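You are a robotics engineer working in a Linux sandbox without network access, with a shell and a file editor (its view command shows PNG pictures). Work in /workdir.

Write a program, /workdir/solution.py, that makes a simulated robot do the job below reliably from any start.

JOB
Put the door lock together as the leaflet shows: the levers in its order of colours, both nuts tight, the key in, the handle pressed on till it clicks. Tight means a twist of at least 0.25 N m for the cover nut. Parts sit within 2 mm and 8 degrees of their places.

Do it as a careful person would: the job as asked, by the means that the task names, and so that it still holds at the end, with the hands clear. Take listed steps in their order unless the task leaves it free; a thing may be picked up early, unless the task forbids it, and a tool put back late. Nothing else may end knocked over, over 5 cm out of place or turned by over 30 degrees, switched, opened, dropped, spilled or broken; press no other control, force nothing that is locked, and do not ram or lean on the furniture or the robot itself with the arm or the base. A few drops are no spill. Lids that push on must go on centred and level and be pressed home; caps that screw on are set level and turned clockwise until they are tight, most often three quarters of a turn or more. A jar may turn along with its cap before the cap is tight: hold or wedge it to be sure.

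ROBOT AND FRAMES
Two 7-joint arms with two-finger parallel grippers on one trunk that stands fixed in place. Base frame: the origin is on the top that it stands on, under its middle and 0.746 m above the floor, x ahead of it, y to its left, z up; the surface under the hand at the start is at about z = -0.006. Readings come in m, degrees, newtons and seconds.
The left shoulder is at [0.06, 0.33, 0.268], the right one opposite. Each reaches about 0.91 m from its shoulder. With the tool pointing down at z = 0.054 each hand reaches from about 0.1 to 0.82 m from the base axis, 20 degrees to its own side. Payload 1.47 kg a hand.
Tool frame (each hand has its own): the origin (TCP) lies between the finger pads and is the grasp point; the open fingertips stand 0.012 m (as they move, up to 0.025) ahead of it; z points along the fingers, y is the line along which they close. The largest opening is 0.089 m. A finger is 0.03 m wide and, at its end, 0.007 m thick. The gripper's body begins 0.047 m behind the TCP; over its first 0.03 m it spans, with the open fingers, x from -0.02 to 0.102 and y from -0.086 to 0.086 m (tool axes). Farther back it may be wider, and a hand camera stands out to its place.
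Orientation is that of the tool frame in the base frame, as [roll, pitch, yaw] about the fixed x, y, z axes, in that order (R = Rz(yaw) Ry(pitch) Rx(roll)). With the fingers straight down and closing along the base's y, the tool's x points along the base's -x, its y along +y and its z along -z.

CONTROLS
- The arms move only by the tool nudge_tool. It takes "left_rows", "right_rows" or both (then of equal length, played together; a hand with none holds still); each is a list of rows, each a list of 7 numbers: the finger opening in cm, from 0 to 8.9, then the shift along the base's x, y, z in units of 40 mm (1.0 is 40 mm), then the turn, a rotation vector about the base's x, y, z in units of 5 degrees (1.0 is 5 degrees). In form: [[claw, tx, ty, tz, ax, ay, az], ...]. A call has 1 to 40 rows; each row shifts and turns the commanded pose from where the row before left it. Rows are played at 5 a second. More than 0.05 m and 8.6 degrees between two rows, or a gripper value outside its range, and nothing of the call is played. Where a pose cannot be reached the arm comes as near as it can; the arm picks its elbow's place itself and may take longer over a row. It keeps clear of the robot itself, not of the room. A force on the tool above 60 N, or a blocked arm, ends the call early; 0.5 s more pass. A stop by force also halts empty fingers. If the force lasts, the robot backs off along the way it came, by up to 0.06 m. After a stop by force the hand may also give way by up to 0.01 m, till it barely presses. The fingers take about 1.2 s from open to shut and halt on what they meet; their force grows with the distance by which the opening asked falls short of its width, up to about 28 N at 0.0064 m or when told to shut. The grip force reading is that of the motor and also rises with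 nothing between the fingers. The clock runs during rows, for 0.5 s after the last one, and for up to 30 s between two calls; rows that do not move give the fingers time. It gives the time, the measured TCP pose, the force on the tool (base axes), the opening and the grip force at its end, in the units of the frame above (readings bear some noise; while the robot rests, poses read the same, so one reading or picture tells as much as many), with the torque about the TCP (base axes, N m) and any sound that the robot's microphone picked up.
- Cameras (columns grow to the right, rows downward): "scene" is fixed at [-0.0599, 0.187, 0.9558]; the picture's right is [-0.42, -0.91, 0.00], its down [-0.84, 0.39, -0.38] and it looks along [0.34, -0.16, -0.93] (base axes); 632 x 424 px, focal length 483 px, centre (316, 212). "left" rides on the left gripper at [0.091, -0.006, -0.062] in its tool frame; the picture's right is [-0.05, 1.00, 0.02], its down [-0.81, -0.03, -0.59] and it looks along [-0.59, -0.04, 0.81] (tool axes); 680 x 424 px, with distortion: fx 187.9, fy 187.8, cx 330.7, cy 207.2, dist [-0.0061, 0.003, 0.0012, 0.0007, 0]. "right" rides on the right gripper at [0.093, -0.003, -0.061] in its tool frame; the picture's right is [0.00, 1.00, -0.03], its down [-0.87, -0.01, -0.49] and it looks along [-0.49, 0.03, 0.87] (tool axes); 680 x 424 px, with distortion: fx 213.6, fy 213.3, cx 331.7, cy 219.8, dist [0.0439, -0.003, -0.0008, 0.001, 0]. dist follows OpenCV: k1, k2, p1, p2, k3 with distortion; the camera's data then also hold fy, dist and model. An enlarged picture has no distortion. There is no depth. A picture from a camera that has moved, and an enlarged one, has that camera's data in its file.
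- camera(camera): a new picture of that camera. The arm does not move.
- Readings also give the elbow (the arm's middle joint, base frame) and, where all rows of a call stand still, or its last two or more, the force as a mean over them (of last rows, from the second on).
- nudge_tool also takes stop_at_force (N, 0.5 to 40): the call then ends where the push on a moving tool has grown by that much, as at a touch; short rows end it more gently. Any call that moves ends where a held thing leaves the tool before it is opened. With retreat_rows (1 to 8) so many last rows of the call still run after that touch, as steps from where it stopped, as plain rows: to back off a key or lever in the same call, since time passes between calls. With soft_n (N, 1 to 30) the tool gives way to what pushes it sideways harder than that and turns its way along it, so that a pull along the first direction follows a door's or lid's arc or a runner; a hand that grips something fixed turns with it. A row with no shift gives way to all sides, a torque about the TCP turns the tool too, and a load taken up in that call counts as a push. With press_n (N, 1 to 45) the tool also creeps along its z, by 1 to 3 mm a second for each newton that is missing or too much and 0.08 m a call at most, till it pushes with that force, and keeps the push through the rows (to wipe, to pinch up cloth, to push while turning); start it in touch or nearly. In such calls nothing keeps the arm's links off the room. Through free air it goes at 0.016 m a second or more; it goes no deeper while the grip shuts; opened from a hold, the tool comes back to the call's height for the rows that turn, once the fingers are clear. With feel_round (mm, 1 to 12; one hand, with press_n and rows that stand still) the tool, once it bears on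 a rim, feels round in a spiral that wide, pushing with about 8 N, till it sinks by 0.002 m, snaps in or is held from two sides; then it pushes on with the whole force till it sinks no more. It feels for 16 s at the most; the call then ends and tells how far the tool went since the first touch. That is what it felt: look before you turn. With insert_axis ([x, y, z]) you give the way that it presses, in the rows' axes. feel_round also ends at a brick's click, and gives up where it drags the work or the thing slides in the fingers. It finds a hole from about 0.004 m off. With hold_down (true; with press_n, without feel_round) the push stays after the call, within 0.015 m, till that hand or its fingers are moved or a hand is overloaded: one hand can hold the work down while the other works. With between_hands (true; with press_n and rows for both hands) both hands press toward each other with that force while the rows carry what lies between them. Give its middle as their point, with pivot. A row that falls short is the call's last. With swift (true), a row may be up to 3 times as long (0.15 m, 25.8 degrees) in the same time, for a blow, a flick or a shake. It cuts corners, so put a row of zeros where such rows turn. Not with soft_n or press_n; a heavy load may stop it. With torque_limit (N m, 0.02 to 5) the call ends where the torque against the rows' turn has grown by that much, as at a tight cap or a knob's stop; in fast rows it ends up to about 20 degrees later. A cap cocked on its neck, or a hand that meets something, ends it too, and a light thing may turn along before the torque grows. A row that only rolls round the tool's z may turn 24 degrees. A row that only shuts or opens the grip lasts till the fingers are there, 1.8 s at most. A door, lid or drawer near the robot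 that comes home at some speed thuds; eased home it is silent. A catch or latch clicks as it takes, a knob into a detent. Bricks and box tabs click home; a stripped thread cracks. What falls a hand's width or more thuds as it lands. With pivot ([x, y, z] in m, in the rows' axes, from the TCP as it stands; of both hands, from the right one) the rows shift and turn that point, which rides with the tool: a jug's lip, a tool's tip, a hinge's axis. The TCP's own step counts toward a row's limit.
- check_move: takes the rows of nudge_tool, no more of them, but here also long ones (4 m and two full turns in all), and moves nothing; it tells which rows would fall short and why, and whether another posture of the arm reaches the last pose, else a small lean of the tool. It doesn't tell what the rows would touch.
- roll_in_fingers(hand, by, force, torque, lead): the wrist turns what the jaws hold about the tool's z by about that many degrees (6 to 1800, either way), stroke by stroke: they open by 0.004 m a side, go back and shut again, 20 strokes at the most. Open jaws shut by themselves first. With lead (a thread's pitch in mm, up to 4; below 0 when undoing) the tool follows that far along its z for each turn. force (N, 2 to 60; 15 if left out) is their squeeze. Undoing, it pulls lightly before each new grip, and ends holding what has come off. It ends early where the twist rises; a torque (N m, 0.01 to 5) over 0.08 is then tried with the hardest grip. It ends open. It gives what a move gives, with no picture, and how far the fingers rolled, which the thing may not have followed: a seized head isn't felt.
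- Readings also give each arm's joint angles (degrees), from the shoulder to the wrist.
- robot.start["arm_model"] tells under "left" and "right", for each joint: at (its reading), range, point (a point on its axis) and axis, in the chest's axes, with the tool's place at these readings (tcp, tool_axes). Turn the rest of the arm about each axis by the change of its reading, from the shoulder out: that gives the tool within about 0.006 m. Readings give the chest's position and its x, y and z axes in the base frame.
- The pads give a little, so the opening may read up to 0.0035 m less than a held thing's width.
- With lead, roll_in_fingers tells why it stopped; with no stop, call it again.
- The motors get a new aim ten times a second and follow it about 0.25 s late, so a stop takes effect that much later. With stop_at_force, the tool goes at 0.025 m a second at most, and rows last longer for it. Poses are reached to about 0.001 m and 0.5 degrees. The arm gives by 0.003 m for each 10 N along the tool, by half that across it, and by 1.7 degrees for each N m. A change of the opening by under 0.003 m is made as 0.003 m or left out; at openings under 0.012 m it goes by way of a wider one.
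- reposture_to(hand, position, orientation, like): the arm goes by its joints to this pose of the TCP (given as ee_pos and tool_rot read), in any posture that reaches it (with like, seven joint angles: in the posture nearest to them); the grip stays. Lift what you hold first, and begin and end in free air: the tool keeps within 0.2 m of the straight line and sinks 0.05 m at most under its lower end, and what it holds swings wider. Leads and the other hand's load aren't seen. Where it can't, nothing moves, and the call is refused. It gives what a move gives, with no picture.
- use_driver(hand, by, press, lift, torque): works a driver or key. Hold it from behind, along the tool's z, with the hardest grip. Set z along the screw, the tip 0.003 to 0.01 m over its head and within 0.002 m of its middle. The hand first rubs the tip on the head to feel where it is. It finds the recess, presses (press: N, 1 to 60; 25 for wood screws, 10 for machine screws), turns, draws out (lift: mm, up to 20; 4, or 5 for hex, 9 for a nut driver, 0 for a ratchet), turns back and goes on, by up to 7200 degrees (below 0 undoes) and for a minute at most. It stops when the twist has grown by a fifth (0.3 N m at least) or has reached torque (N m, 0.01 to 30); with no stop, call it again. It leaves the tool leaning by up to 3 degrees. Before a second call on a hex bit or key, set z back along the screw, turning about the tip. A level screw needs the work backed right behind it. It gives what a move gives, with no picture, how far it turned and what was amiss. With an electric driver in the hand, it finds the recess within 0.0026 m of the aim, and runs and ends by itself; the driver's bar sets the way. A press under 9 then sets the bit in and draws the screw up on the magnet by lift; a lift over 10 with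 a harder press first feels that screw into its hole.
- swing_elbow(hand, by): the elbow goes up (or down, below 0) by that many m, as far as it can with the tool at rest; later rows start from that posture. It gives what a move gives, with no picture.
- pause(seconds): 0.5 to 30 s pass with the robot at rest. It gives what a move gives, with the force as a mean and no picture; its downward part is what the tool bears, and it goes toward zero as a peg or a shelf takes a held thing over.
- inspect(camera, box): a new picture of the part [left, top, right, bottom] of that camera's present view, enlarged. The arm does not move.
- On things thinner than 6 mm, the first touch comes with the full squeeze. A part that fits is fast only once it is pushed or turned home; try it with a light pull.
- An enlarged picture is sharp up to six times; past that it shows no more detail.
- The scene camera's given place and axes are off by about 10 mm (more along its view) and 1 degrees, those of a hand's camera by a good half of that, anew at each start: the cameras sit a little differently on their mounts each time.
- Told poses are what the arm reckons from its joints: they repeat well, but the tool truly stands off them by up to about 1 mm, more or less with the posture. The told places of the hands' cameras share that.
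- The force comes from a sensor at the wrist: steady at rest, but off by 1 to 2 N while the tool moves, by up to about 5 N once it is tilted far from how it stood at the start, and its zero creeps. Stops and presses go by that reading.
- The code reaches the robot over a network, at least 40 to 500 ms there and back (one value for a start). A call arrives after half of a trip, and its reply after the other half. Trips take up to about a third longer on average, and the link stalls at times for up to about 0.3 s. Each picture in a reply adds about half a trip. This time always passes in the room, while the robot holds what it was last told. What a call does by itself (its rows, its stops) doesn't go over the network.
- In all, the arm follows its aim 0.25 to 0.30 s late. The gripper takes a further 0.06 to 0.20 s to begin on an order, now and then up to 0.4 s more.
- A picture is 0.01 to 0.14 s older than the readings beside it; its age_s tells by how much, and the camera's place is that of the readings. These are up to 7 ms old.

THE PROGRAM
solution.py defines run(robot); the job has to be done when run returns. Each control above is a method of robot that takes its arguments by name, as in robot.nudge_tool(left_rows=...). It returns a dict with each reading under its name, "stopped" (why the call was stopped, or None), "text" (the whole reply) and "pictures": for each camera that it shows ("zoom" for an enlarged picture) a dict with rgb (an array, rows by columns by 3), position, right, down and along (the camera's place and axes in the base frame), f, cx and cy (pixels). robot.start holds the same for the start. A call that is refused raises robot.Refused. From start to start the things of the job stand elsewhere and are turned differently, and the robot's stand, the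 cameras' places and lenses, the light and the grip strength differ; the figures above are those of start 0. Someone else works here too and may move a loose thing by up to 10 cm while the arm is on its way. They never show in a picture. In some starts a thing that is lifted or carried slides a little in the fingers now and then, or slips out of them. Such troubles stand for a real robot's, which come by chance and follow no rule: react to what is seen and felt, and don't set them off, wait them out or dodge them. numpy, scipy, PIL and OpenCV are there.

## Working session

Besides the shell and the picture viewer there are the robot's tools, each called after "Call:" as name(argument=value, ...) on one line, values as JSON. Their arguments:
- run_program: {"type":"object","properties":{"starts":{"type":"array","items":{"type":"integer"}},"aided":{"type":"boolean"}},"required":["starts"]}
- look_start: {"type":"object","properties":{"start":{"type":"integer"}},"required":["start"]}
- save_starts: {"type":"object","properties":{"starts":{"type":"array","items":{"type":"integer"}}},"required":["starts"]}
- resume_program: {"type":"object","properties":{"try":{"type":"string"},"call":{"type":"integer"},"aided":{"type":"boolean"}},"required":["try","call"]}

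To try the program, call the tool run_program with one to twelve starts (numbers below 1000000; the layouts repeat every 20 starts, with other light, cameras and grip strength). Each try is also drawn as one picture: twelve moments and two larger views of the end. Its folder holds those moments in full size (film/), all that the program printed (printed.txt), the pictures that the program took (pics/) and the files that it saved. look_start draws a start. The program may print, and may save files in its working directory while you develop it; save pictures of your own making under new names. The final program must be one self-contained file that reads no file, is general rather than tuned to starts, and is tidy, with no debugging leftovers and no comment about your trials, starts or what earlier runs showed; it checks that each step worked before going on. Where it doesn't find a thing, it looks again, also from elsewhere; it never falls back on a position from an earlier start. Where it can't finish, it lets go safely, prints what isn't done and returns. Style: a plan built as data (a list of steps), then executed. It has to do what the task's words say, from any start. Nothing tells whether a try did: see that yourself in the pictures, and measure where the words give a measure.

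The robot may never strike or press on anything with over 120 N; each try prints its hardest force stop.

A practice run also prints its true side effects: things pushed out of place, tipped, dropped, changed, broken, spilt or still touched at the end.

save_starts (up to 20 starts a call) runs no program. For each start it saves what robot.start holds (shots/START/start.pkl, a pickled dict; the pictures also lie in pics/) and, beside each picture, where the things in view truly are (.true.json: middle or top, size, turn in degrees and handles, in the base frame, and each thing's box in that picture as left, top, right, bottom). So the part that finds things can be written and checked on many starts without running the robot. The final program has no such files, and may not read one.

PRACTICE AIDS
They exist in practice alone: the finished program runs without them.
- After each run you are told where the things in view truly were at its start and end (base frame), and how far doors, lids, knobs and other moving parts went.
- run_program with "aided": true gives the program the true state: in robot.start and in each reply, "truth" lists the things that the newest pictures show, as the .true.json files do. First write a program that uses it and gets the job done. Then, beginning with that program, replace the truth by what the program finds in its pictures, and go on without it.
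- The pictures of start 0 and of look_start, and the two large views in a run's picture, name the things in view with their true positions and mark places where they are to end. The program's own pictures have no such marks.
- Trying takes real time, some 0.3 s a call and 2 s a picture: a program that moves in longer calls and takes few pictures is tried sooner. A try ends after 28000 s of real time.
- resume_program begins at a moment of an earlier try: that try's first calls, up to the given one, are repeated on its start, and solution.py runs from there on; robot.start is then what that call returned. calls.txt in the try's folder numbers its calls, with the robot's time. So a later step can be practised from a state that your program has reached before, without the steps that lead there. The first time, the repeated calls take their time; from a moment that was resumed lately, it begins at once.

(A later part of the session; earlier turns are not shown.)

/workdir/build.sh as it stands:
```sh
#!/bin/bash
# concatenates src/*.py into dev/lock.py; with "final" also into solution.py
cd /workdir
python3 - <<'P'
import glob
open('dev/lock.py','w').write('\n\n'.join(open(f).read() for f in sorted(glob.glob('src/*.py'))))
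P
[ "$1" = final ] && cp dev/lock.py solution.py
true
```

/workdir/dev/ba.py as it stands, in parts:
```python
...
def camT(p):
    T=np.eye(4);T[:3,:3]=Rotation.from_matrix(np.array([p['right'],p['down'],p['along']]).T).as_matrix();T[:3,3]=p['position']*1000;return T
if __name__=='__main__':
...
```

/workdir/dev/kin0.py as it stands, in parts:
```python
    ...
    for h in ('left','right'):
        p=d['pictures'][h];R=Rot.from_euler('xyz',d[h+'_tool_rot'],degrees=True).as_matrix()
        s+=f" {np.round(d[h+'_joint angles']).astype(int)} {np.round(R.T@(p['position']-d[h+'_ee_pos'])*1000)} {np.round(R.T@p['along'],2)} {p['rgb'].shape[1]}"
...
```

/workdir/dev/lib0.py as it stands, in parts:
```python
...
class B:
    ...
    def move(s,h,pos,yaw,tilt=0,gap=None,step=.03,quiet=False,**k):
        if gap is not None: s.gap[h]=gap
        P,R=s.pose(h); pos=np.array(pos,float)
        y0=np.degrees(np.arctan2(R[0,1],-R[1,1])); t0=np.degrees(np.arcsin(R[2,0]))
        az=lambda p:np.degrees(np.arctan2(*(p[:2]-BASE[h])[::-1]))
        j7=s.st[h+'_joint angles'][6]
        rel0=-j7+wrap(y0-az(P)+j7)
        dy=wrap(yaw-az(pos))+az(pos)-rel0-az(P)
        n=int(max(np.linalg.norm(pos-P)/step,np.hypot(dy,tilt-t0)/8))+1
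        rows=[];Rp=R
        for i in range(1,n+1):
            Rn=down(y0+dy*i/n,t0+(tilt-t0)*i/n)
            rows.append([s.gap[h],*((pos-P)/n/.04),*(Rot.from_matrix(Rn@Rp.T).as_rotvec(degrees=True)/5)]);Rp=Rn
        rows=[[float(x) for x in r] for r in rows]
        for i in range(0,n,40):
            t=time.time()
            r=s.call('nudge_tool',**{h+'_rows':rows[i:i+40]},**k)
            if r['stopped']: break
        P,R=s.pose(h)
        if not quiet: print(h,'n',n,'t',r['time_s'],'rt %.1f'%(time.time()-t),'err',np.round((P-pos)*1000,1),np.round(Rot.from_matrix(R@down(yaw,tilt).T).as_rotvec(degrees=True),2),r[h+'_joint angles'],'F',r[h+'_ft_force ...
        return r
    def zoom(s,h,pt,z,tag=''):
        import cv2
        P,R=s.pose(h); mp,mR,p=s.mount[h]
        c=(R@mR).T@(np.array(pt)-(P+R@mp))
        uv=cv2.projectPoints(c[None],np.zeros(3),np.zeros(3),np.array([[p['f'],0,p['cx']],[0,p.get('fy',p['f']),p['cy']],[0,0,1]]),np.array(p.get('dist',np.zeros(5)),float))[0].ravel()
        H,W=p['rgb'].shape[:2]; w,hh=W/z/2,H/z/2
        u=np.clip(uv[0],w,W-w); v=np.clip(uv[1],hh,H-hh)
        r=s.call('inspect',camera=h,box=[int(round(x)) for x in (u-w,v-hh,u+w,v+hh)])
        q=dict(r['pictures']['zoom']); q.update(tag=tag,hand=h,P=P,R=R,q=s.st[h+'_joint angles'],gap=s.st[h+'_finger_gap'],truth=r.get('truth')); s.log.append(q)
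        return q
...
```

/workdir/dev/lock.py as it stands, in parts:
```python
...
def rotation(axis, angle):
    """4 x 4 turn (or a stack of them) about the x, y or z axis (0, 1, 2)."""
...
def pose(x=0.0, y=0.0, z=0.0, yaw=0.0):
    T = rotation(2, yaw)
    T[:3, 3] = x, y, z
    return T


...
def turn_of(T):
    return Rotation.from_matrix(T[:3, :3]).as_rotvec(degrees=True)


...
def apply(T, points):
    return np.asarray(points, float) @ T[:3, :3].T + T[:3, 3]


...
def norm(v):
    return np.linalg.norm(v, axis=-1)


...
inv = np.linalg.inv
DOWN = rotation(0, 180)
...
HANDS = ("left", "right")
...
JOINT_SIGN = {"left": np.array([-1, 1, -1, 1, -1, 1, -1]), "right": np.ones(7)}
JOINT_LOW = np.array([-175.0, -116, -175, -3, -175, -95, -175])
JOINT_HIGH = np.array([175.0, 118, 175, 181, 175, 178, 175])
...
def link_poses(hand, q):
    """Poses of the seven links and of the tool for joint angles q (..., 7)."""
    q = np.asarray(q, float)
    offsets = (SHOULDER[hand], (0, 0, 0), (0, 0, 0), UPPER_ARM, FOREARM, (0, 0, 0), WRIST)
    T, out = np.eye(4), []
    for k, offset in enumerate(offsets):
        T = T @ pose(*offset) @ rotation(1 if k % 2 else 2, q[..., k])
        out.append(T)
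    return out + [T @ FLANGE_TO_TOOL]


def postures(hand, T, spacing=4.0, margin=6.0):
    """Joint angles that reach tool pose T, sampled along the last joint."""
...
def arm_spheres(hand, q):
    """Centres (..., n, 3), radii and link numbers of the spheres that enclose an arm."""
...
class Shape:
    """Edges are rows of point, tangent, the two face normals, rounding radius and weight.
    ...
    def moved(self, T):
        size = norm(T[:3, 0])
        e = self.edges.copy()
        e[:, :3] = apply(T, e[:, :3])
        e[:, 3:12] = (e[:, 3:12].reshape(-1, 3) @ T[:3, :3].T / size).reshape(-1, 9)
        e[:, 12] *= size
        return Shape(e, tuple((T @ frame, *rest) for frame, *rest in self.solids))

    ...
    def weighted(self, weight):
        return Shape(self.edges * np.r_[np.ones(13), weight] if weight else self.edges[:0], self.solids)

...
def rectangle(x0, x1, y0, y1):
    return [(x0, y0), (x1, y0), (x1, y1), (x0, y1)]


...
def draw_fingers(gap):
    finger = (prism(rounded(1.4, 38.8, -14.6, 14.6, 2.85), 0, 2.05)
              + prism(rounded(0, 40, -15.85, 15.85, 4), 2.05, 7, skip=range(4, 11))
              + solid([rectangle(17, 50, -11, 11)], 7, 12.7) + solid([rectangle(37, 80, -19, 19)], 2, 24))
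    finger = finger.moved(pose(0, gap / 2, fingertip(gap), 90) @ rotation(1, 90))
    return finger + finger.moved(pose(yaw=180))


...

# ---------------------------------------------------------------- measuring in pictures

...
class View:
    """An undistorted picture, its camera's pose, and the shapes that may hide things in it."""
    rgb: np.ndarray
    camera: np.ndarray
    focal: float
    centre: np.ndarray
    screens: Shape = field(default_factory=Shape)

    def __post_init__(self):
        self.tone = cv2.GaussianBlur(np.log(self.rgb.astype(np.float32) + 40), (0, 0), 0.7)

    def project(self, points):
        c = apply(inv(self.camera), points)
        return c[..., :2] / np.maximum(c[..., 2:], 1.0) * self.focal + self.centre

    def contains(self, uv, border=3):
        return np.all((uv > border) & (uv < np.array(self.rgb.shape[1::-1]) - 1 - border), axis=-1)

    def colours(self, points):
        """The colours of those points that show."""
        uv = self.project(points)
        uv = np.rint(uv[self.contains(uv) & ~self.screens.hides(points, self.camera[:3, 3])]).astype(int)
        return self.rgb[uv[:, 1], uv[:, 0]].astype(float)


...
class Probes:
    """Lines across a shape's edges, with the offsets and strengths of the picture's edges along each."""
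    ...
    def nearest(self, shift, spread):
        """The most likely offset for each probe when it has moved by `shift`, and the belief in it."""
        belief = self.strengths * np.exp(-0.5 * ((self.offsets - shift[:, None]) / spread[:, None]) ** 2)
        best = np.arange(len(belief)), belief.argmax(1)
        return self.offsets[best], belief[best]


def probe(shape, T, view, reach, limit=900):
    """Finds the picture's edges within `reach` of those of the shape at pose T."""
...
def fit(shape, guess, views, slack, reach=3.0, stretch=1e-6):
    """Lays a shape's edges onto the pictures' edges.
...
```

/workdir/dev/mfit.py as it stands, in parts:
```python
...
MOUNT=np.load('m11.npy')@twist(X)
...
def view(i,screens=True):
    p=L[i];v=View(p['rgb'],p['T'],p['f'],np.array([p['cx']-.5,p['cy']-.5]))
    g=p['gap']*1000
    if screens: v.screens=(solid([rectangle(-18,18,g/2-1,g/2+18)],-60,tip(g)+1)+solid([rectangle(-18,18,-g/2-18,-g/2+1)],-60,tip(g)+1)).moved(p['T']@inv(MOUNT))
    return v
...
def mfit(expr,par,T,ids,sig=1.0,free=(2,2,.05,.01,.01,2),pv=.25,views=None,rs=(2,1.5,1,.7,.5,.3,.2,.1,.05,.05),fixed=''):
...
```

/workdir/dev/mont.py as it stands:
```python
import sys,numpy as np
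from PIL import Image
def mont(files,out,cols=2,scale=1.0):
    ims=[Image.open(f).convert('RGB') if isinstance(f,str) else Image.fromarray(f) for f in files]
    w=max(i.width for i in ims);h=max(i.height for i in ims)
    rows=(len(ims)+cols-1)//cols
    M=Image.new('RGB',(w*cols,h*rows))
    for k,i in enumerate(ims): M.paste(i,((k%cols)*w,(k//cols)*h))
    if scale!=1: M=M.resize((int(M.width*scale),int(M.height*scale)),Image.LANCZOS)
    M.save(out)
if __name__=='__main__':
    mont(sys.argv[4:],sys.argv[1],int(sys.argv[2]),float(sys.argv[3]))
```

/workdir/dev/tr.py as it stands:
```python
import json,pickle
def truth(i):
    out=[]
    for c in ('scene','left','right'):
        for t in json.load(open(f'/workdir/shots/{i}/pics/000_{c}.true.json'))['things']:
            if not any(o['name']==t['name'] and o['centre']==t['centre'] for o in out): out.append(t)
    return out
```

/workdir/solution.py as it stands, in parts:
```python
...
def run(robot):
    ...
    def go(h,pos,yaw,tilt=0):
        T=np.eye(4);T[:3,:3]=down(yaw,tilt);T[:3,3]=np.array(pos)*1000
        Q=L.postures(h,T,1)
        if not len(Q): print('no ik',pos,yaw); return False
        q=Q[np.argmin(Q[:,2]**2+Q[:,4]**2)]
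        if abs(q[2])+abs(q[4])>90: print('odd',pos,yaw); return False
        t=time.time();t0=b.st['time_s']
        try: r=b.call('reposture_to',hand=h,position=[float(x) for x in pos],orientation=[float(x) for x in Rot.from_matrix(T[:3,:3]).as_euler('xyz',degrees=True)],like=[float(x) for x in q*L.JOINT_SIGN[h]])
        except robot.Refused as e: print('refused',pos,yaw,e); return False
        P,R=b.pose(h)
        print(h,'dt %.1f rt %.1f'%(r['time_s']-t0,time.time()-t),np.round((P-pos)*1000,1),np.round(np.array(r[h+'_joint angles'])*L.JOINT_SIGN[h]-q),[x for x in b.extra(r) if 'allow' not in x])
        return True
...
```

View /workdir/dev/a.png

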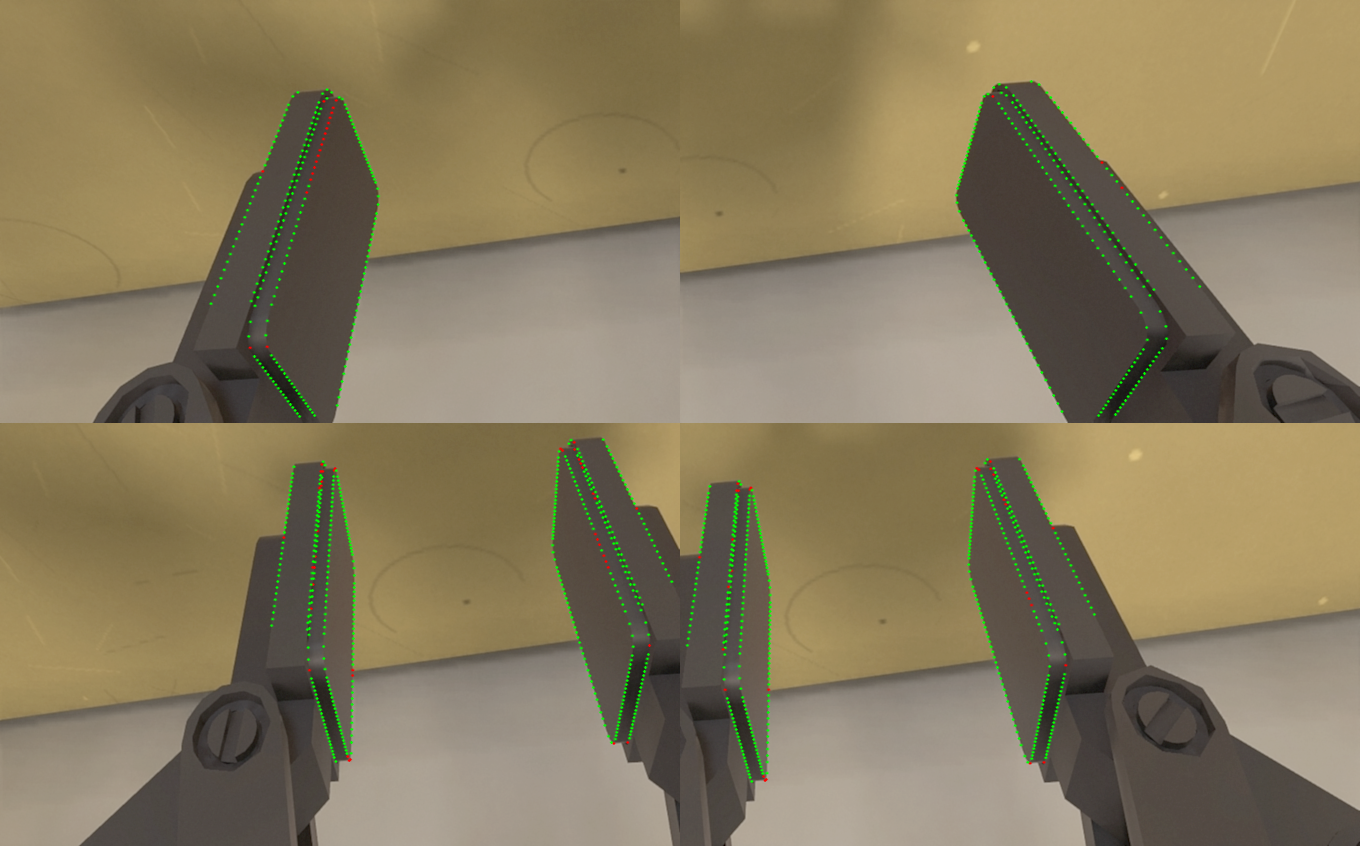

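```bash
cd /workdir && cat > src/50_room.py <<'P'
# ---------------------------------------------------------------- room for the arms

CLUTTER = 85.0
HOVER = 100.0


def box_distance(points, low, high):
    """Distance from an upright box, negative inside it."""
    beyond = np.maximum(np.subtract(low, points), np.subtract(points, high))
    return norm(np.maximum(beyond, 0)) + np.minimum(beyond.max(-1), 0)


def sphere_gap(centres, radii, others, other_radii):
    """The least gap between two sets of spheres."""
    squares = ((centres ** 2).sum(-1)[..., None] + (others ** 2).sum(-1)[..., None, :]
               - 2 * centres @ np.swapaxes(others, -1, -2))
    return (np.sqrt(np.maximum(squares, 0)) - radii[:, None] - other_radii).min((-1, -2))


def joint_path(*stations):
    return np.vstack([np.linspace(a, b, int(np.abs(b - a).max() / 5) + 3) for a, b in itertools.pairwise(stations)])


@dataclass
class Room:
    """What the arms keep clear of. Walls are taken to stand just beyond what has been seen of the table."""
    table: float = -5.0
    right: float = -440.0
    back: float = 660.0
    blocks: dict = field(default_factory=lambda: {"leaflet": (np.eye(4), (440, -900, 0), (900, 900, 260))})

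    def distance(self, points):
        pole = norm(points[..., :2] - (-40, 0)) - np.where(points[..., 2] < 110, 65, 45)
        gaps = [points[..., 1] - self.right, self.back - points[..., 0], pole]
        return np.min(gaps + [box_distance(apply(inv(T), points), *ends) for T, *ends in self.blocks.values()], axis=0)

    def clearance(self, hand, q, load=None):
        """How near an arm comes to the room or the robot. A load, as points on the tool, also clears the clutter."""
        centres, radii, links = arm_spheres(hand, q)
        arm, near, far = (links > 0) & (links < 7), links < 2, links > 4
        column = centres[..., links == 0, :] * (1, -1, 1)
        gaps = [(self.distance(centres) - radii)[..., links > 0].min(-1),
                (centres[..., arm, 2] - radii[arm]).min(-1) - self.table - CLUTTER,
                sphere_gap(centres[..., far, :], radii[far], centres[..., near, :], radii[near]),
                sphere_gap(centres, radii, column, radii[links == 0])]
        if load is not None:
            tool = link_poses(hand, q)[-1]
            points = load @ np.swapaxes(tool[..., :3, :3], -1, -2) + tool[..., None, :3, 3]
            gaps += [self.distance(points).min(-1), 4 * (points[..., 2].min(-1) - self.table - CLUTTER),
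                     sphere_gap(points, np.zeros(len(load)), centres[..., near, :], radii[near])]
        return np.min(gaps, axis=0)

    def strain(self, hand, q):
        """How awkward each posture is; infinite where it would touch something."""
        gap = self.clearance(hand, q)
        spare = np.c_[np.minimum(q - JOINT_LOW, JOINT_HIGH - q), q[:, 3] - 23]
        cost = (q[:, 2] ** 2 + q[:, 4] ** 2) / 80 ** 2 + 5 * np.exp(-spare / 12).sum(1) + 8 * np.exp(-gap / 20)
        return np.where(gap > 5, cost, np.inf)

    def best_posture(self, hand, high, low=None):
        """The strain and joint angles at tool pose `high`, from which the tool can go straight on to `low`."""
        q = postures(hand, high)
        below = q if low is None else postures(hand, low)
        if not len(q) or not len(below):
            return np.inf, None
        jump = np.abs(q[:, None] - below)[..., [0, 2, 4, 6]].max(-1)
        cost = (self.strain(hand, q) + (self.strain(hand, below) + (jump / 25) ** 4).min(1)) / 2
        return cost.min(), q[cost.argmin()]


RESTS = np.array([(q1, q2, q3, q4, 0, q4 - q2, 0) for q1 in range(-20, 101, 20) for q2 in range(-45, 31, 15)
                  for q3 in (-30, 0, 30) for q4 in (65, 90, 115, 140)], float)


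def route(room, hand, start, goal, load, other=None):
    """Postures that lead from start to goal, each reached by turning all joints evenly, or None."""
    def gaps(q):
        gap = room.clearance(hand, q, load)
        return gap if other is None else np.minimum(gap, sphere_gap(*arm_spheres(hand, q)[:2], *other) - 15)

    def free(a, b):
        gap = gaps(joint_path(a, b))
        return gap.min() >= min(15, gap[0] - 2, gap[-1] - 2)

    if free(start, goal):
        return [goal]
    lifts = np.array([(0, -up, 0, -out, 0, up - out, 0) for up, out in ((6, 0), (3, 10), (15, 0), (10, 20), (25, -10))])
    between = np.linspace(start, goal, 5)
    vias = np.vstack([(between[:, None] + lifts).reshape(-1, 7)]
                     + [RESTS + np.r_[np.zeros(6), q[6]] for q in between[::2]]
                     + [np.r_[start[:6], goal[6]], np.r_[goal[:6], start[6]]])
    vias = vias[gaps(vias) > 15]
    vias = vias[np.argsort(norm(vias - start) + norm(vias - goal))][:120]
    outward, inward = [], []
    for via in vias:
        out, back = free(start, via), free(via, goal)
        if out and back:
            return [via, goal]
        outward += [via] * int(out)
        inward += [via] * int(back)
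    return next(([a, b, goal] for a in outward[:12] for b in inward[:12] if free(a, b)), None)
P
cat > src/55_arm.py <<'P'
# ---------------------------------------------------------------- driving an arm

WIDE_OPEN = 89.0
BARE_HAND = np.array([(x, y, 25.0) for x in (-16, 16) for y in (-45, 45)] + [(102, 0, -47)])


class Setback(Exception):
    """Something went wrong that a fresh attempt may mend."""


def camera_pose(picture):
    T = pose(*1000 * np.asarray(picture["position"]))
    T[:3, :3] = Rotation.from_matrix(np.c_[picture["right"], picture["down"], picture["along"]]).as_matrix()
    return T


class Arm:
    """One arm with its gripper and its camera."""

    def __init__(self, robot, hand, readings, room):
        self.robot, self.hand, self.readings, self.room = robot, hand, readings, room
        self.other = None
        self.aim, self.opening, self.load = self.tool, WIDE_OPEN, BARE_HAND
        self.lens = robot.camera(camera=hand)["pictures"][hand]
        self.told_mount = self.mount = inv(self.tool) @ camera_pose(self.lens)

    def reading(self, name):
        return np.array(self.readings[f"{self.hand}_{name}"], float)

    @property
    def tool(self):
        T = pose(*1000 * self.reading("ee_pos"))
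        T[:3, :3] = Rotation.from_euler("xyz", self.reading("tool_rot"), degrees=True).as_matrix()
        return T

    @property
    def joints(self):
        return self.reading("joint angles") * JOINT_SIGN[self.hand]

    @property
    def gap(self):
        return 1000 * float(self.reading("finger_gap"))

    def call(self, control, **arguments):
        try:
            reply = getattr(self.robot, control)(**arguments)
        except self.robot.Refused as refusal:
            raise Setback(f"the robot refused {control}: {refusal}") from refusal
        self.readings.update(reply)
        return reply

    def move(self, *targets, step=25.0, turn=8.0, **options):
        """Goes straight through the tool poses, by at most `step` and `turn` a row."""
        rows = []
        for a, b in itertools.pairwise((self.aim, *targets)):
            shift, swing = b[:3, 3] - a[:3, 3], turn_of(b @ inv(a))
            n = int(max(norm(shift) / step, norm(swing) / turn)) + 1
            rows += [[self.opening / 10, *(shift / 40 / n).tolist(), *(swing / 5 / n).tolist()]] * n
        for first in range(0, len(rows), 40):
            reply = self.call("nudge_tool", **{f"{self.hand}_rows": rows[first:first + 40]}, **options)
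            if reply["stopped"]:
                break
        arrived = not reply["stopped"] and "press_n" not in options and norm((self.tool - targets[-1])[:3, 3]) < 3
        self.aim = targets[-1] if arrived else self.tool
        if not arrived and not options:
            raise Setback(f"the {self.hand} hand did not get there: {reply['stopped'] or 'out of reach'}")
        return reply

    def grip(self, opening):
        if opening != self.opening:
            self.opening = float(opening)
            self.call("nudge_tool", **{f"{self.hand}_rows": [[self.opening / 10] + [0.0] * 6]})

    def follow(self, stations):
        for q in stations:
            T = link_poses(self.hand, q)[-1]
            reply = self.call("reposture_to", hand=self.hand, position=(T[:3, 3] / 1000).tolist(),
                              orientation=Rotation.from_matrix(T[:3, :3]).as_euler("xyz", degrees=True).tolist(),
                              like=(q * JOINT_SIGN[self.hand]).tolist())
            self.aim = self.tool if reply["stopped"] else T
            if reply["stopped"]:
                raise Setback(f"the {self.hand} arm was stopped: {reply['stopped']}")

    def route_to(self, goal):
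        other = arm_spheres(self.other.hand, self.other.joints)[:2]
        return route(self.room, self.hand, self.joints, goal, self.load, other)

    def make_way(self, path):
        """Moves out of the way of the other arm's postures."""
        centres, radii, _ = arm_spheres(self.other.hand, path[np.linspace(0, len(path) - 1, 8).astype(int)])
        rests = np.vstack([self.joints, RESTS + np.r_[np.zeros(6), np.clip(self.joints[6], -90, 90)]])
        mine = arm_spheres(self.hand, rests)[:2]
        gap = np.min([sphere_gap(*mine, c, radii) for c in centres], axis=0)
        if gap[0] > 90:
            return
        room = self.room.clearance(self.hand, rests, self.load)
        merit = np.minimum(gap, 200) + 3 * np.minimum(room, 40) - 0.3 * norm(rests - self.joints)
        routes = (self.route_to(rests[k]) for k in np.argsort(-merit)[:12] if room[k] > 15)
        self.follow(next(filter(None, routes), ()))

    def travel(self, goal):
        """Goes to a posture through free air."""
        stations = route(self.room, self.hand, self.joints, goal, self.load)
        if stations:
            self.other.make_way(joint_path(self.joints, *stations))
            stations = self.route_to(goal)
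        if not stations:
            raise Setback(f"the {self.hand} arm finds no free way")
        self.follow(stations)

    def look(self, points, margin=1.1):
        """An enlarged picture that holds as many of the points as the camera sees."""
        lens = self.lens
        ahead = apply(inv(self.tool @ self.mount), points)
        ahead = np.clip(ahead / np.maximum(ahead[:, 2:], 1), -2, 2)
        matrix = np.array([[lens["f"], 0, lens["cx"]], [0, lens.get("fy", lens["f"]), lens["cy"]], [0, 0, 1]])
        uv = cv2.projectPoints(ahead, np.zeros(3), np.zeros(3), matrix, np.array(lens.get("dist", [0] * 5), float))[0]
        size = np.array(lens["rgb"].shape[1::-1])
        low, high = np.clip([uv.min((0, 1)), uv.max((0, 1))], 0, size)
        half = size * np.clip(margin * ((high - low) / size).max(), 1 / 6, 0.9) / 2
        middle = np.clip((low + high) / 2, half, size - half)
        frame = np.rint(np.r_[middle - half, middle + half]).astype(int).tolist()
        picture = self.call("inspect", camera=self.hand, box=frame)["pictures"]["zoom"]
        tool = camera_pose(picture) @ inv(self.told_mount)
        return View(picture["rgb"], tool @ self.mount, picture["f"], np.array([picture["cx"], picture["cy"]]) - 0.5,
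                    draw_fingers(self.gap).weighted(0).moved(tool), tool)

    def calibrate(self):
        """Finds how the camera truly sits on the hand from pictures of the fingers; tells whether that worked."""
        fingers = draw_fingers(self.gap)
        points = fingers.edges[:, :3]
        views = [replace(self.look(apply(self.tool, points[side * points[:, 1] > 0]), 1.4), screens=Shape())
                 for side in (-1, 1)]
        tool, slack = views[-1].tool, (4, 4, 4, 0.6, 0.6, 0.6)
        starts = (tool @ pose(*shift) for shift in itertools.product((-9, -3, 3, 9), repeat=3))
        best = max((fit(fingers, start, views, slack, 8) for start in starts), key=lambda f: f.score)
        best = fit(fingers, best.pose, views, slack, 1)
        if best.score > 0.55:
            self.mount = inv(best.pose) @ tool @ self.mount
        return best.score > 0.55
P
python3 - <<'P'
s=open('/workdir/src/40_vision.py').read()
s=s.replace('''    screens: Shape = field(default_factory=Shape)
''','''    screens: Shape
    tool: np.ndarray
''').replace('''"""An undistorted picture, its camera's pose, and the shapes that may hide things in it."""''','''"""An undistorted picture, its camera, the shapes that may hide things in it, and the pose of its hand."""''')
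open('/workdir/src/40_vision.py','w').write(s)
s=open('/workdir/dev/mfit.py').read()
s=s.replace("np.array([p['cx']-.5,p['cy']-.5]))\n    g=","np.array([p['cx']-.5,p['cy']-.5]),Shape(),p['T']@inv(MOUNT))\n    g=")
open('/workdir/dev/mfit.py','w').write(s)
P
./build.sh; cd dev; export OMP_NUM_THREADS=1; cat > t2.py <<'P'
from lock import *
import pickle,time
from tr import truth
np.set_printoptions(precision=0,suppress=True,linewidth=170)
R=Room()
for i in range(20):
    s=pickle.load(open(f'../shots/{i}/start.pkl','rb'))
    o=[]
    for h in HANDS:
        q=np.array(s[h+'_joint angles'])*JOINT_SIGN[h]
        o+=[np.array(s[h+'_ee_pos'])*1000,q,'%.0f'%R.clearance(h,q,BARE_HAND)]
    T=truth(i)
    print(i,*o,min(t['centre'][1] for t in T),max(t['centre'][1] for t in T),len(T))
P
python3 t2.py
```

```text
0 [390. 250. 340.] [-53. -32.  29. 124.  15.  85. 151.] 64 [461. -38. 234.] [  30.    5.    6.  110.   -0.   65. -144.] -37 -0.272 0.367 16
1 [425. 186. 243.] [-74. -24.  47. 130.  18.  68. 143.] -1 [380. -94. 327.] [  47.  -16.   -9.  117.   -3.   79. -141.] -33 -0.298 0.271 16
2 [456. -81. 238.] [-40.  19.  -8.  90.   3.  70. 132.] -31 [  68. -730.  324.] [-90. -15.   1. 117.   0.  78.  91.] -377 -0.698 -0.067 16
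3 [405. 223. 294.] [-70. -33.  42. 128.  22.  79. 142.] 21 [ 446. -121.  267.] [  44.   -7.  -14.  118.   -2.   69. -150.] -17 -0.291 0.34 16
4 [368. 280. 337.] [-66. -45.  37. 127.  26.  92. 143.] 76 [381. -89. 305.] [  45.  -15.   -7.  120.   -2.   75. -141.] -28 -0.235 0.38 16
5 [397. 333. 283.] [  39.  -33.  -31.  134.  -17.   76. -163.] 27 [386. -64. 311.] [  35.  -11.    4.  115.    1.   76. -142.] -5 -0.227 0.399 16
6 [479. 365. 258.] [  65.  -19.  -54.  123.  -16.   69. -162.] -28 [386. -65. 290.] [  37.  -11.    2.  119.    0.   72. -141.] -6 -0.261 0.341 16
7 [462. -28. 308.] [-34.  12.  -9.  89.   2.  79. 137.] 22 [ 428. -477.  242.] [-66. -19.  40. 129.  13.  66. 147.] -124 -0.575 0.016 16
8 [455. -86. 245.] [-42.  20.  -5.  89.   2.  72. 132.] -31 [ 187. -710.  272.] [-71. -15.  -1. 125.  -0.  70. 109.] -357 -0.635 0.039 16
9 [400. 284. 318.] [-42. -31.  27. 127.  14.  81. 159.] 41 [380. -97. 326.] [  49.  -16.  -11.  117.   -3.   79. -141.] -36 -0.334 0.298 16
10 [413. 207. 320.] [-71. -29.  41. 122.  19.  82. 143.] 36 [ 369. -130.  309.] [  55.  -23.  -18.  125.   -7.   77. -140.] -70 -0.366 0.306 16
11 [491.  -1. 285.] [-22.  14. -18.  92.   4.  76. 140.] -1 [ 340. -428.  347.] [-54. -39.  23. 128.  14.  89. 144.] -75 -0.564 0.033 16
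12 [370. 332. 307.] [-61. -50.  41. 132.  30.  90. 148.] 59 [463.  -8. 246.] [  25.    9.   14.  104.   -2.   68. -139.] -39 -0.163 0.444 16
13 [426. 322. 294.] [-84. -54.  55. 124.  42.  93. 139.] 9 [390. -44. 276.] [  37.   -8.    3.  117.    0.   70. -139.] 7 -0.252 0.358 16
14 [471. 254. 235.] [-92. -37.  68. 124.  35.  74. 141.] -47 [ 444. -214.  286.] [  92.  -36.  -59.  121.  -31.   81. -136.] -146 -0.36 0.262 16
15 [457. 276. 239.] [-73. -27.  57. 128.  24.  69. 152.] -34 [385. -73. 326.] [  42.  -13.   -3.  114.   -1.   78. -141.] -16 -0.277 0.372 16
16 [493. -31. 258.] [-29.  18. -13.  90.   4.  73. 137.] -27 [ 297. -456.  263.] [-53. -45.  19. 146.  14.  78. 138.] -103 -0.573 0.013 16
17 [375. 271. 334.] [-35. -33.  18. 128.  10.  84. 159.] 70 [463.  -9. 236.] [  25.    9.   14.  105.   -2.   66. -140.] -39 -0.242 0.401 16
18 [377. 477. 317.] [  49.  -27.  -19.  126.   -8.   80. -147.] 57 [462. -29. 318.] [  28.    5.    9.   97.   -1.   79. -143.] 33 -0.22 0.375 16
19 [447. 345. 273.] [-73. -42.  58. 125.  35.  82. 151.] -12 [463. -12. 270.] [  23.    7.   16.  102.   -2.   71. -140.] -15 -0.305 0.352 16
```

```bash
cd /workdir && python3 - <<'P'
s=open('src/50_room.py').read()
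s=s.replace('''    blocks: dict = field(default_factory=lambda: {"leaflet": (np.eye(4), (440, -900, 0), (900, 900, 260))})
''','''    blocks: dict = field(default_factory=lambda: {"leaflet": UNSEEN_LEAFLET})
''').replace('''HOVER = 100.0
''','''HOVER = 100.0
UNSEEN_LEAFLET = pose(400, 0, 0, -90) @ rotation(0, 55), (-900, 0, -300), (900, 320, 0)
''').replace('''        return gap.min() >= min(15, gap[0] - 2, gap[-1] - 2)
''','''        gone = np.arange(len(gap)) - 2
        return np.all(gap >= np.minimum(15, np.minimum(gap[0] + gone, gap[-1] + gone[::-1])))
''')
open('src/50_room.py','w').write(s)
P
./build.sh
cat > dev/hooks.py <<'P'
"""dev only: logs calls and stores views"""
import pickle,time,numpy as np,cv2
import lock as K
np.set_printoptions(precision=2,suppress=True,linewidth=200)
VIEWS=[];STATE={'tag':'','verbose':True}
def pack(v,**k):
    return dict(jpg=cv2.imencode('.jpg',v.rgb[...,::-1],[cv2.IMWRITE_JPEG_QUALITY,97,cv2.IMWRITE_JPEG_SAMPLING_FACTOR,cv2.IMWRITE_JPEG_SAMPLING_FACTOR_444])[1],camera=v.camera,focal=v.focal,centre=v.centre,tool=v.tool,**k)
_look=K.Arm.look
def look(self,*a,**k):
    v=_look(self,*a,**k); v.n=len(VIEWS)
    VIEWS.append(pack(v,hand=self.hand,gap=self.gap,tag=STATE['tag'],q={h:np.array(self.readings[h+'_joint angles'])*K.JOINT_SIGN[h] for h in K.HANDS},truth=self.readings.get('truth')))
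    return v
K.Arm.look=look
_call=K.Arm.call
N=[0]
def call(self,control,**a):
    N[0]+=1
    r=_call(self,control,**a)
    if control in('inspect','camera'): return r
    ex=[l for l in r['text'].split('\n') if l.strip() and not l.startswith(('left_','right_','chest','time_s')) and 'allow' not in l]
    o={k:v for k,v in a.items() if not k.endswith('rows') and k not in('hand','position','orientation','like')}
    if STATE['verbose'] or r['stopped']:
        print('   #%d t%.0f %s %s'%(N[0],self.readings['time_s'],self.hand[0],control[:5]),self.tool[:3,3],'g%.1f'%self.gap,'F',self.reading('ft_force'),*( [self.joints.round(),'cl%.0f'%self.room.clearance(self.hand,self.joints)] if control=='reposture_to' else []),o or '',' '.join(ex)[:400])
    return r
K.Arm.call=call
def save(**k): pickle.dump(dict(views=VIEWS,**k),open('views.pkl','wb'))
P
cat > dev/ld.py <<'P'
from lock import *
import pickle,glob,time
from mont import mont
np.set_printoptions(precision=2,suppress=True,linewidth=170)
def unpack(d):
    v=View(np.ascontiguousarray(cv2.imdecode(d['jpg'],1)[...,::-1]),d['camera'],d['focal'],d['centre'],draw_fingers(d['gap']).weighted(0).moved(d['tool']),d['tool']);v.d=d;return v
def load(n): 
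    f=glob.glob('/workdir/runs/%03d_*/views.pkl'%n)[0]; return pickle.load(open(f,'rb'))
def draw(shape,T,v,k=1,gam=1,im=None):
    if im is None: im=cv2.resize((255*(v.rgb/255.)**gam).astype(np.uint8),None,fx=k,fy=k,interpolation=cv2.INTER_CUBIC)
    P=Probes(*probe(shape,T,v,1))
    if len(P.points):
        b=P.nearest(np.zeros(len(P.points)),1.6*(.1+.5*P.pixel))[1]
        for u,x in zip(v.project(apply(T,P.points)),b): cv2.circle(im,tuple(np.rint(((u+.5)*k-.5)*8).astype(int)),6,(0,255,0) if x>.5 else (255,0,0),-1,cv2.LINE_AA,3)
    return im
P
cat > solution.py <<'P'
import sys; sys.path.insert(0,'/workdir/dev')
from lock import *
import hooks
def run(robot):
    readings=dict(robot.start); room=Room()
    arms=[Arm(robot,h,readings,room) for h in HANDS]
    arms[0].other,arms[1].other=arms[1],arms[0]
    c,r,_=arm_spheres('right',arms[1].joints); room.right=min(room.right,(c[:,1]-r).min())
    def vantage(cams):
        o=[(*room.best_posture(a.hand,C@inv(a.mount)),a) for C in cams for a in arms]
        cost,q,a=min((x for x in o if np.isfinite(x[0])),key=lambda x:x[0]+norm(x[1]-x[2].joints)/300)
        print('vantage',cost); a.travel(q); return a
    try:
        done=set()
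        for y,yaw in ((250,180),(20,0),(-190,0),(-380,0)):
            a=vantage([pose(330,y,400,yaw+d)@DOWN@pose(yaw=180) for d in (0,)])
            if a not in done:
                hooks.STATE['tag']='cal'; ok=a.calibrate(); C=inv(a.told_mount)@a.mount; print('cal',a.hand,ok,C[:3,3],turn_of(C)); done.add(a)
            hooks.STATE['tag']='survey'
            for x0,x1 in ((-340,20),(-20,340)):
                for y0,y1 in ((-290,-40),(-70,180)):
                    a.look(apply(a.tool@a.mount,[(*p,400) for p in rectangle(x0,x1,y0,y1)]),1.0)
        hooks.STATE['tag']='leaflet'
        for y in (-280,60):
            a=vantage([pose(330,y,380,-90)@rotation(0,40)@DOWN@pose(yaw=d) for d in (0,180,150,210,30,-30)])
            for x0,x1 in ((-340,20),(-20,340)): a.look(apply(a.tool@a.mount,[(*p,400) for p in rectangle(x0,x1,-200,200)]),1.0)
    finally: hooks.save(truth=robot.start.get('truth'),mounts={a.hand:(a.told_mount,a.mount) for a in arms})
P
cd dev; python3 -c "
from lock import *
M=np.load('m11.npy')
for yaw in (180,0): print((pose(330,0,400,yaw)@DOWN@pose(yaw=180)@inv(M)).round(2))
print((pose(330,0,380,-90)@rotation(0,40)@DOWN@pose(yaw=180)@inv(M)).round(2))"
```

```text
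[[-1.2000e-01  9.9000e-01 -1.0000e-02  3.4436e+02]
 [ 8.3000e-01  1.0000e-01  5.4000e-01 -4.1400e+01]
 [ 5.4000e-01  6.0000e-02 -8.4000e-01  3.0428e+02]
 [ 0.0000e+00  0.0000e+00  0.0000e+00  1.0000e+00]]
[[ 1.2000e-01 -9.9000e-01  1.0000e-02  3.1564e+02]
 [-8.3000e-01 -1.0000e-01 -5.4000e-01  4.1400e+01]
 [ 5.4000e-01  6.0000e-02 -8.4000e-01  3.0428e+02]
 [ 0.0000e+00  0.0000e+00  0.0000e+00  1.0000e+00]]
[[-9.9000e-01 -1.2000e-01  1.2000e-01  4.2324e+02]
 [-1.2000e-01  9.9000e-01 -1.0000e-02  1.4360e+01]
 [-1.2000e-01 -2.0000e-02 -9.9000e-01  3.3328e+02]
 [ 0.0000e+00  0.0000e+00  0.0000e+00  1.0000e+00]]
```

Call:
run_program(starts=[20,25], aided=true)

```text
start 20: the program ran to its end; ended at 27 s after 32 calls; force stops 0; side effects: none; picture: runs/006_start20/film.png
truly, at the start (base frame, m): lock case middle [0.247, -0.013, 0.013], turned -49.0 degrees; red lock lever middle [0.373, 0.19, 0.01], turned -72.0 degrees; yellow lock lever middle [0.258, 0.173, 0.01], turned -81.0 degrees; green lock lever middle [0.206, 0.162, 0.01], turned 96.0 degrees; blue lock lever middle [0.318, 0.18, 0.01], turned 99.0 degrees; latch bolt middle [0.42, -0.04, 0.003], turned -91.0 degrees; dead bolt middle [0.377, 0.021, 0.003], turned -95.0 degrees; brass follower middle [0.431, 0.264, 0.006], turned -16.0 degrees; handle rose middle [0.31, 0.282, -0.003], turned -111.0 degrees; lock cover middle [0.171, -0.208, 0.015], turned -6.0 degrees; square spindle middle [0.399, -0.151, 0.025], turned 152.0 degrees; door key middle [0.386, -0.202, 0.033], turned -114.0 degrees; coil spring middle [0.367, -0.272, 0.02], turned 76.0 degrees; cover nut middle [0.402, 0.367, 0.003], turned 113.0 degrees; cover nut middle [0.106, 0.223, 0.003], turned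 124.0 degrees; door handle middle [0.435, -0.225, 0.043], turned -102.0 degrees
truly, at the end (base frame, m): lock case middle [0.247, -0.013, 0.013], turned -49.0 degrees; red lock lever middle [0.373, 0.19, 0.01], turned -72.0 degrees; yellow lock lever middle [0.258, 0.173, 0.01], turned -81.0 degrees; green lock lever middle [0.206, 0.162, 0.01], turned 96.0 degrees; blue lock lever middle [0.318, 0.18, 0.01], turned 99.0 degrees; latch bolt middle [0.42, -0.04, 0.003], turned -91.0 degrees; dead bolt middle [0.377, 0.021, 0.003], turned -95.0 degrees; brass follower middle [0.431, 0.264, 0.006], turned -16.0 degrees; nylon spacer middle [0.153, 0.32, -0.004], turned -78.0 degrees; handle rose middle [0.31, 0.282, -0.003], turned -111.0 degrees; lock cover middle [0.171, -0.208, 0.015], turned -6.0 degrees; square spindle middle [0.399, -0.151, 0.025], turned 152.0 degrees; door key middle [0.386, -0.202, 0.033], turned -114.0 degrees; coil spring middle [0.367, -0.272, 0.02], turned 76.0 degrees; cover nut middle [0.402, 0.367, 0.003], turned 113.0 degrees; cover nut middle [0.106, 0.223, 0.003], turned 124.0 degrees
vantage 0.30823516116863564
   #1 t2 r repos [362.8  31.3 391.8] g88.9 F [-0.3  0.5 -0.2] [  39.    0.   11.   90.   -0.   90. -139.] cl48  
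   #2 t4 r repos [ 343.3 -174.4  740.3] g88.9 F [0.4 0.  0.5] [-18. -29.  30.  65.  -2.  95. -89.] cl38  
   #3 t7 l repos [332.  208.5 300.7] g88.9 F [ 0.  -0.2 -1. ] [ -26.  -21.  -15.  128.   20.   94. -131.] cl140  
cal left True [ 0.7   3.77 -4.55] [ 0.62 -0.43  0.46]
vantage 0.3649383893262737
   #10 t14 l repos [327.6  58.8 296.5] g88.9 F [0.  0.2 0.4] [-46. -34.  12. 144. -26.  54.  68.] cl140  
vantage 0.2278189623418051
   #15 t17 l repos [ 327.1 -151.1  296.2] g88.9 F [-0.1  0.2  0. ] [-72.  -4.  16. 120. -28.  41.  52.] cl140  
vantage 1.4941521146421433
   #20 t20 l repos [ 327.1 -341.4  295.8] g88.9 F [0.2 0.2 0.3] [-57.  29. -10.  78. -13.  45.  32.] cl34  
vantage 0.19934830740327222
   #25 t23 l repos [ 421.9 -258.3  321.3] g88.9 F [0.2 0.2 0.2] [-58.  31.  -2.  65.   2.  67.  95.] cl120  
vantage 0.15033793541587723
   #28 t26 l repos [421.2  82.5 321.9] g88.9 F [0.  0.3 0.6] [-39. -21.   7. 128.  -4.  57. 124.] cl140

start 25: the program ran to its end; ended at 40 s after 32 calls; force stops 0; side effects: none; picture: runs/006_start25/film.png
truly, at the start (base frame, m): lock case middle [0.315, 0.05, 0.011], turned -90.0 degrees; red lock lever middle [0.219, 0.184, 0.007], turned 129.0 degrees; yellow lock lever middle [0.319, 0.246, 0.007], turned 125.0 degrees; green lock lever middle [0.263, 0.216, 0.007], turned -60.0 degrees; blue lock lever middle [0.166, 0.152, 0.007], turned -55.0 degrees; latch bolt middle [0.428, 0.031, 0.001], turned -97.0 degrees; dead bolt middle [0.484, 0.092, 0.002], turned -88.0 degrees; brass follower middle [0.215, 0.376, 0.004], turned -118.0 degrees; nylon spacer middle [0.415, 0.316, -0.005], turned -122.0 degrees; handle rose middle [0.467, 0.305, -0.004], turned -94.0 degrees; lock cover middle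 [0.305, -0.178, 0.015], turned 99.0 degrees; square spindle middle [0.428, -0.126, 0.023], turned -155.0 degrees; door key middle [0.438, -0.177, 0.032], turned -78.0 degrees; coil spring middle [0.466, -0.227, 0.018], turned 113.0 degrees; cover nut middle [0.388, 0.399, 0.001], turned 136.0 degrees; cover nut middle [0.449, 0.253, 0.001], turned 110.0 degrees
truly, at the end (base frame, m): lock case middle [0.315, 0.05, 0.011], turned -90.0 degrees; red lock lever middle [0.219, 0.184, 0.007], turned 129.0 degrees; yellow lock lever middle [0.319, 0.246, 0.007], turned 125.0 degrees; green lock lever middle [0.263, 0.216, 0.007], turned -60.0 degrees; blue lock lever middle [0.166, 0.152, 0.007], turned -55.0 degrees; latch bolt middle [0.428, 0.031, 0.001], turned -97.0 degrees; dead bolt middle [0.484, 0.092, 0.002], turned -88.0 degrees; brass follower middle [0.215, 0.376, 0.004], turned -118.0 degrees; nylon spacer middle [0.415, 0.316, -0.005], turned -122.0 degrees; handle rose middle [0.467, 0.305, -0.004], turned -94.0 degrees; lock cover middle [0.305, -0.178, 0.015], turned 99.0 degrees; square spindle middle [0.428, -0.126, 0.023], turned -155.0 degrees; door key middle [0.438, -0.177, 0.032], turned -78.0 degrees; coil spring middle [0.466, -0.227, 0.018], turned 113.0 degrees; cover nut middle [0.388, 0.399, 0.001], turned 136.0 degrees; cover nut middle [0.449, 0.253, 0.001], turned 110.0 degrees
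vantage 0.32806060028562034
   #1 t4 r repos [261.2 184.7 295.4] g88.8 F [ 0.3 -0.3 -0.1] [  40.   15.   30.   90.   -0.   75. -118.] cl81  
   #2 t7 r repos [ 344.  -174.6  740. ] g88.8 F [ 0.1 -0.1  0.3] [-17. -29.  30.  65.  -2.  95. -89.] cl37  
   #3 t9 l repos [336.2 207.3 305.4] g88.8 F [ 0.  -0.1  0. ] [ -17.  -22.  -23.  126.   18.   93. -131.] cl140  
cal left True [-3.2  -1.65 -2.08] [ 0.03 -0.23  0.37]
vantage 0.3701705473586303
   #10 t19 l repos [319.9  64.2 303.2] g88.8 F [ 0.3 -0.4  0.3] [-49. -37.  14. 145. -21.  54.  60.] cl140  
vantage 0.17567001644067415
   #15 t24 l repos [ 320.5 -144.   303.3] g88.8 F [ 0.2 -0.4  0.4] [-51.  -6.  -5. 121. -29.  41.  48.] cl140  
vantage 1.1837167491085732
   #20 t30 l repos [ 319.9 -336.   303.3] g88.8 F [ 0.1 -0.3  0. ] [-59.  27.  -9.  80. -13.  44.  28.] cl40  
vantage 0.12978492368493227
   #25 t35 l repos [ 417.2 -248.8  328. ] g88.8 F [ 0.1 -0.3 -0.1] [-56.  27.  -3.  70.   4.  64.  91.] cl132  
vantage 0.14605841399115166
   #28 t39 l repos [417.6  91.4 327.7] g88.8 F [ 0.4 -0.3  0.1] [-44. -24.  11. 129.  -3.  57. 120.] cl140
```

```bash
cd /workdir/dev; export OMP_NUM_THREADS=1; ls ../runs; sed -i "s#def load(n): #def load(n,s=None):#; s#glob.glob('/workdir/runs/%03d_\*/views.pkl'%n)#glob.glob('/workdir/runs/%03d_start%s/views.pkl'%(n,s or '*'))#" ld.py; python3 -c "
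from ld import *
D=load(6,25);V=[unpack(d) for d in D['views']]
print([round(v.focal) for v in V])
mont([v.rgb for v in V],'a.png',4,.55)
"; du -sh ../runs/006_start25; df -h /workdir | tail -1
```

```text
002_start0
003_start0
004_start11
005_start11
006_start20
006_start25
[548, 464, 659, 669, 660, 670, 659, 669, 660, 670, 659, 669, 660, 670, 659, 669, 660, 670, 404, 405, 404, 405]
18M	../runs/006_start25
/dev/vda        252G  1.7G   80G   3% /
```

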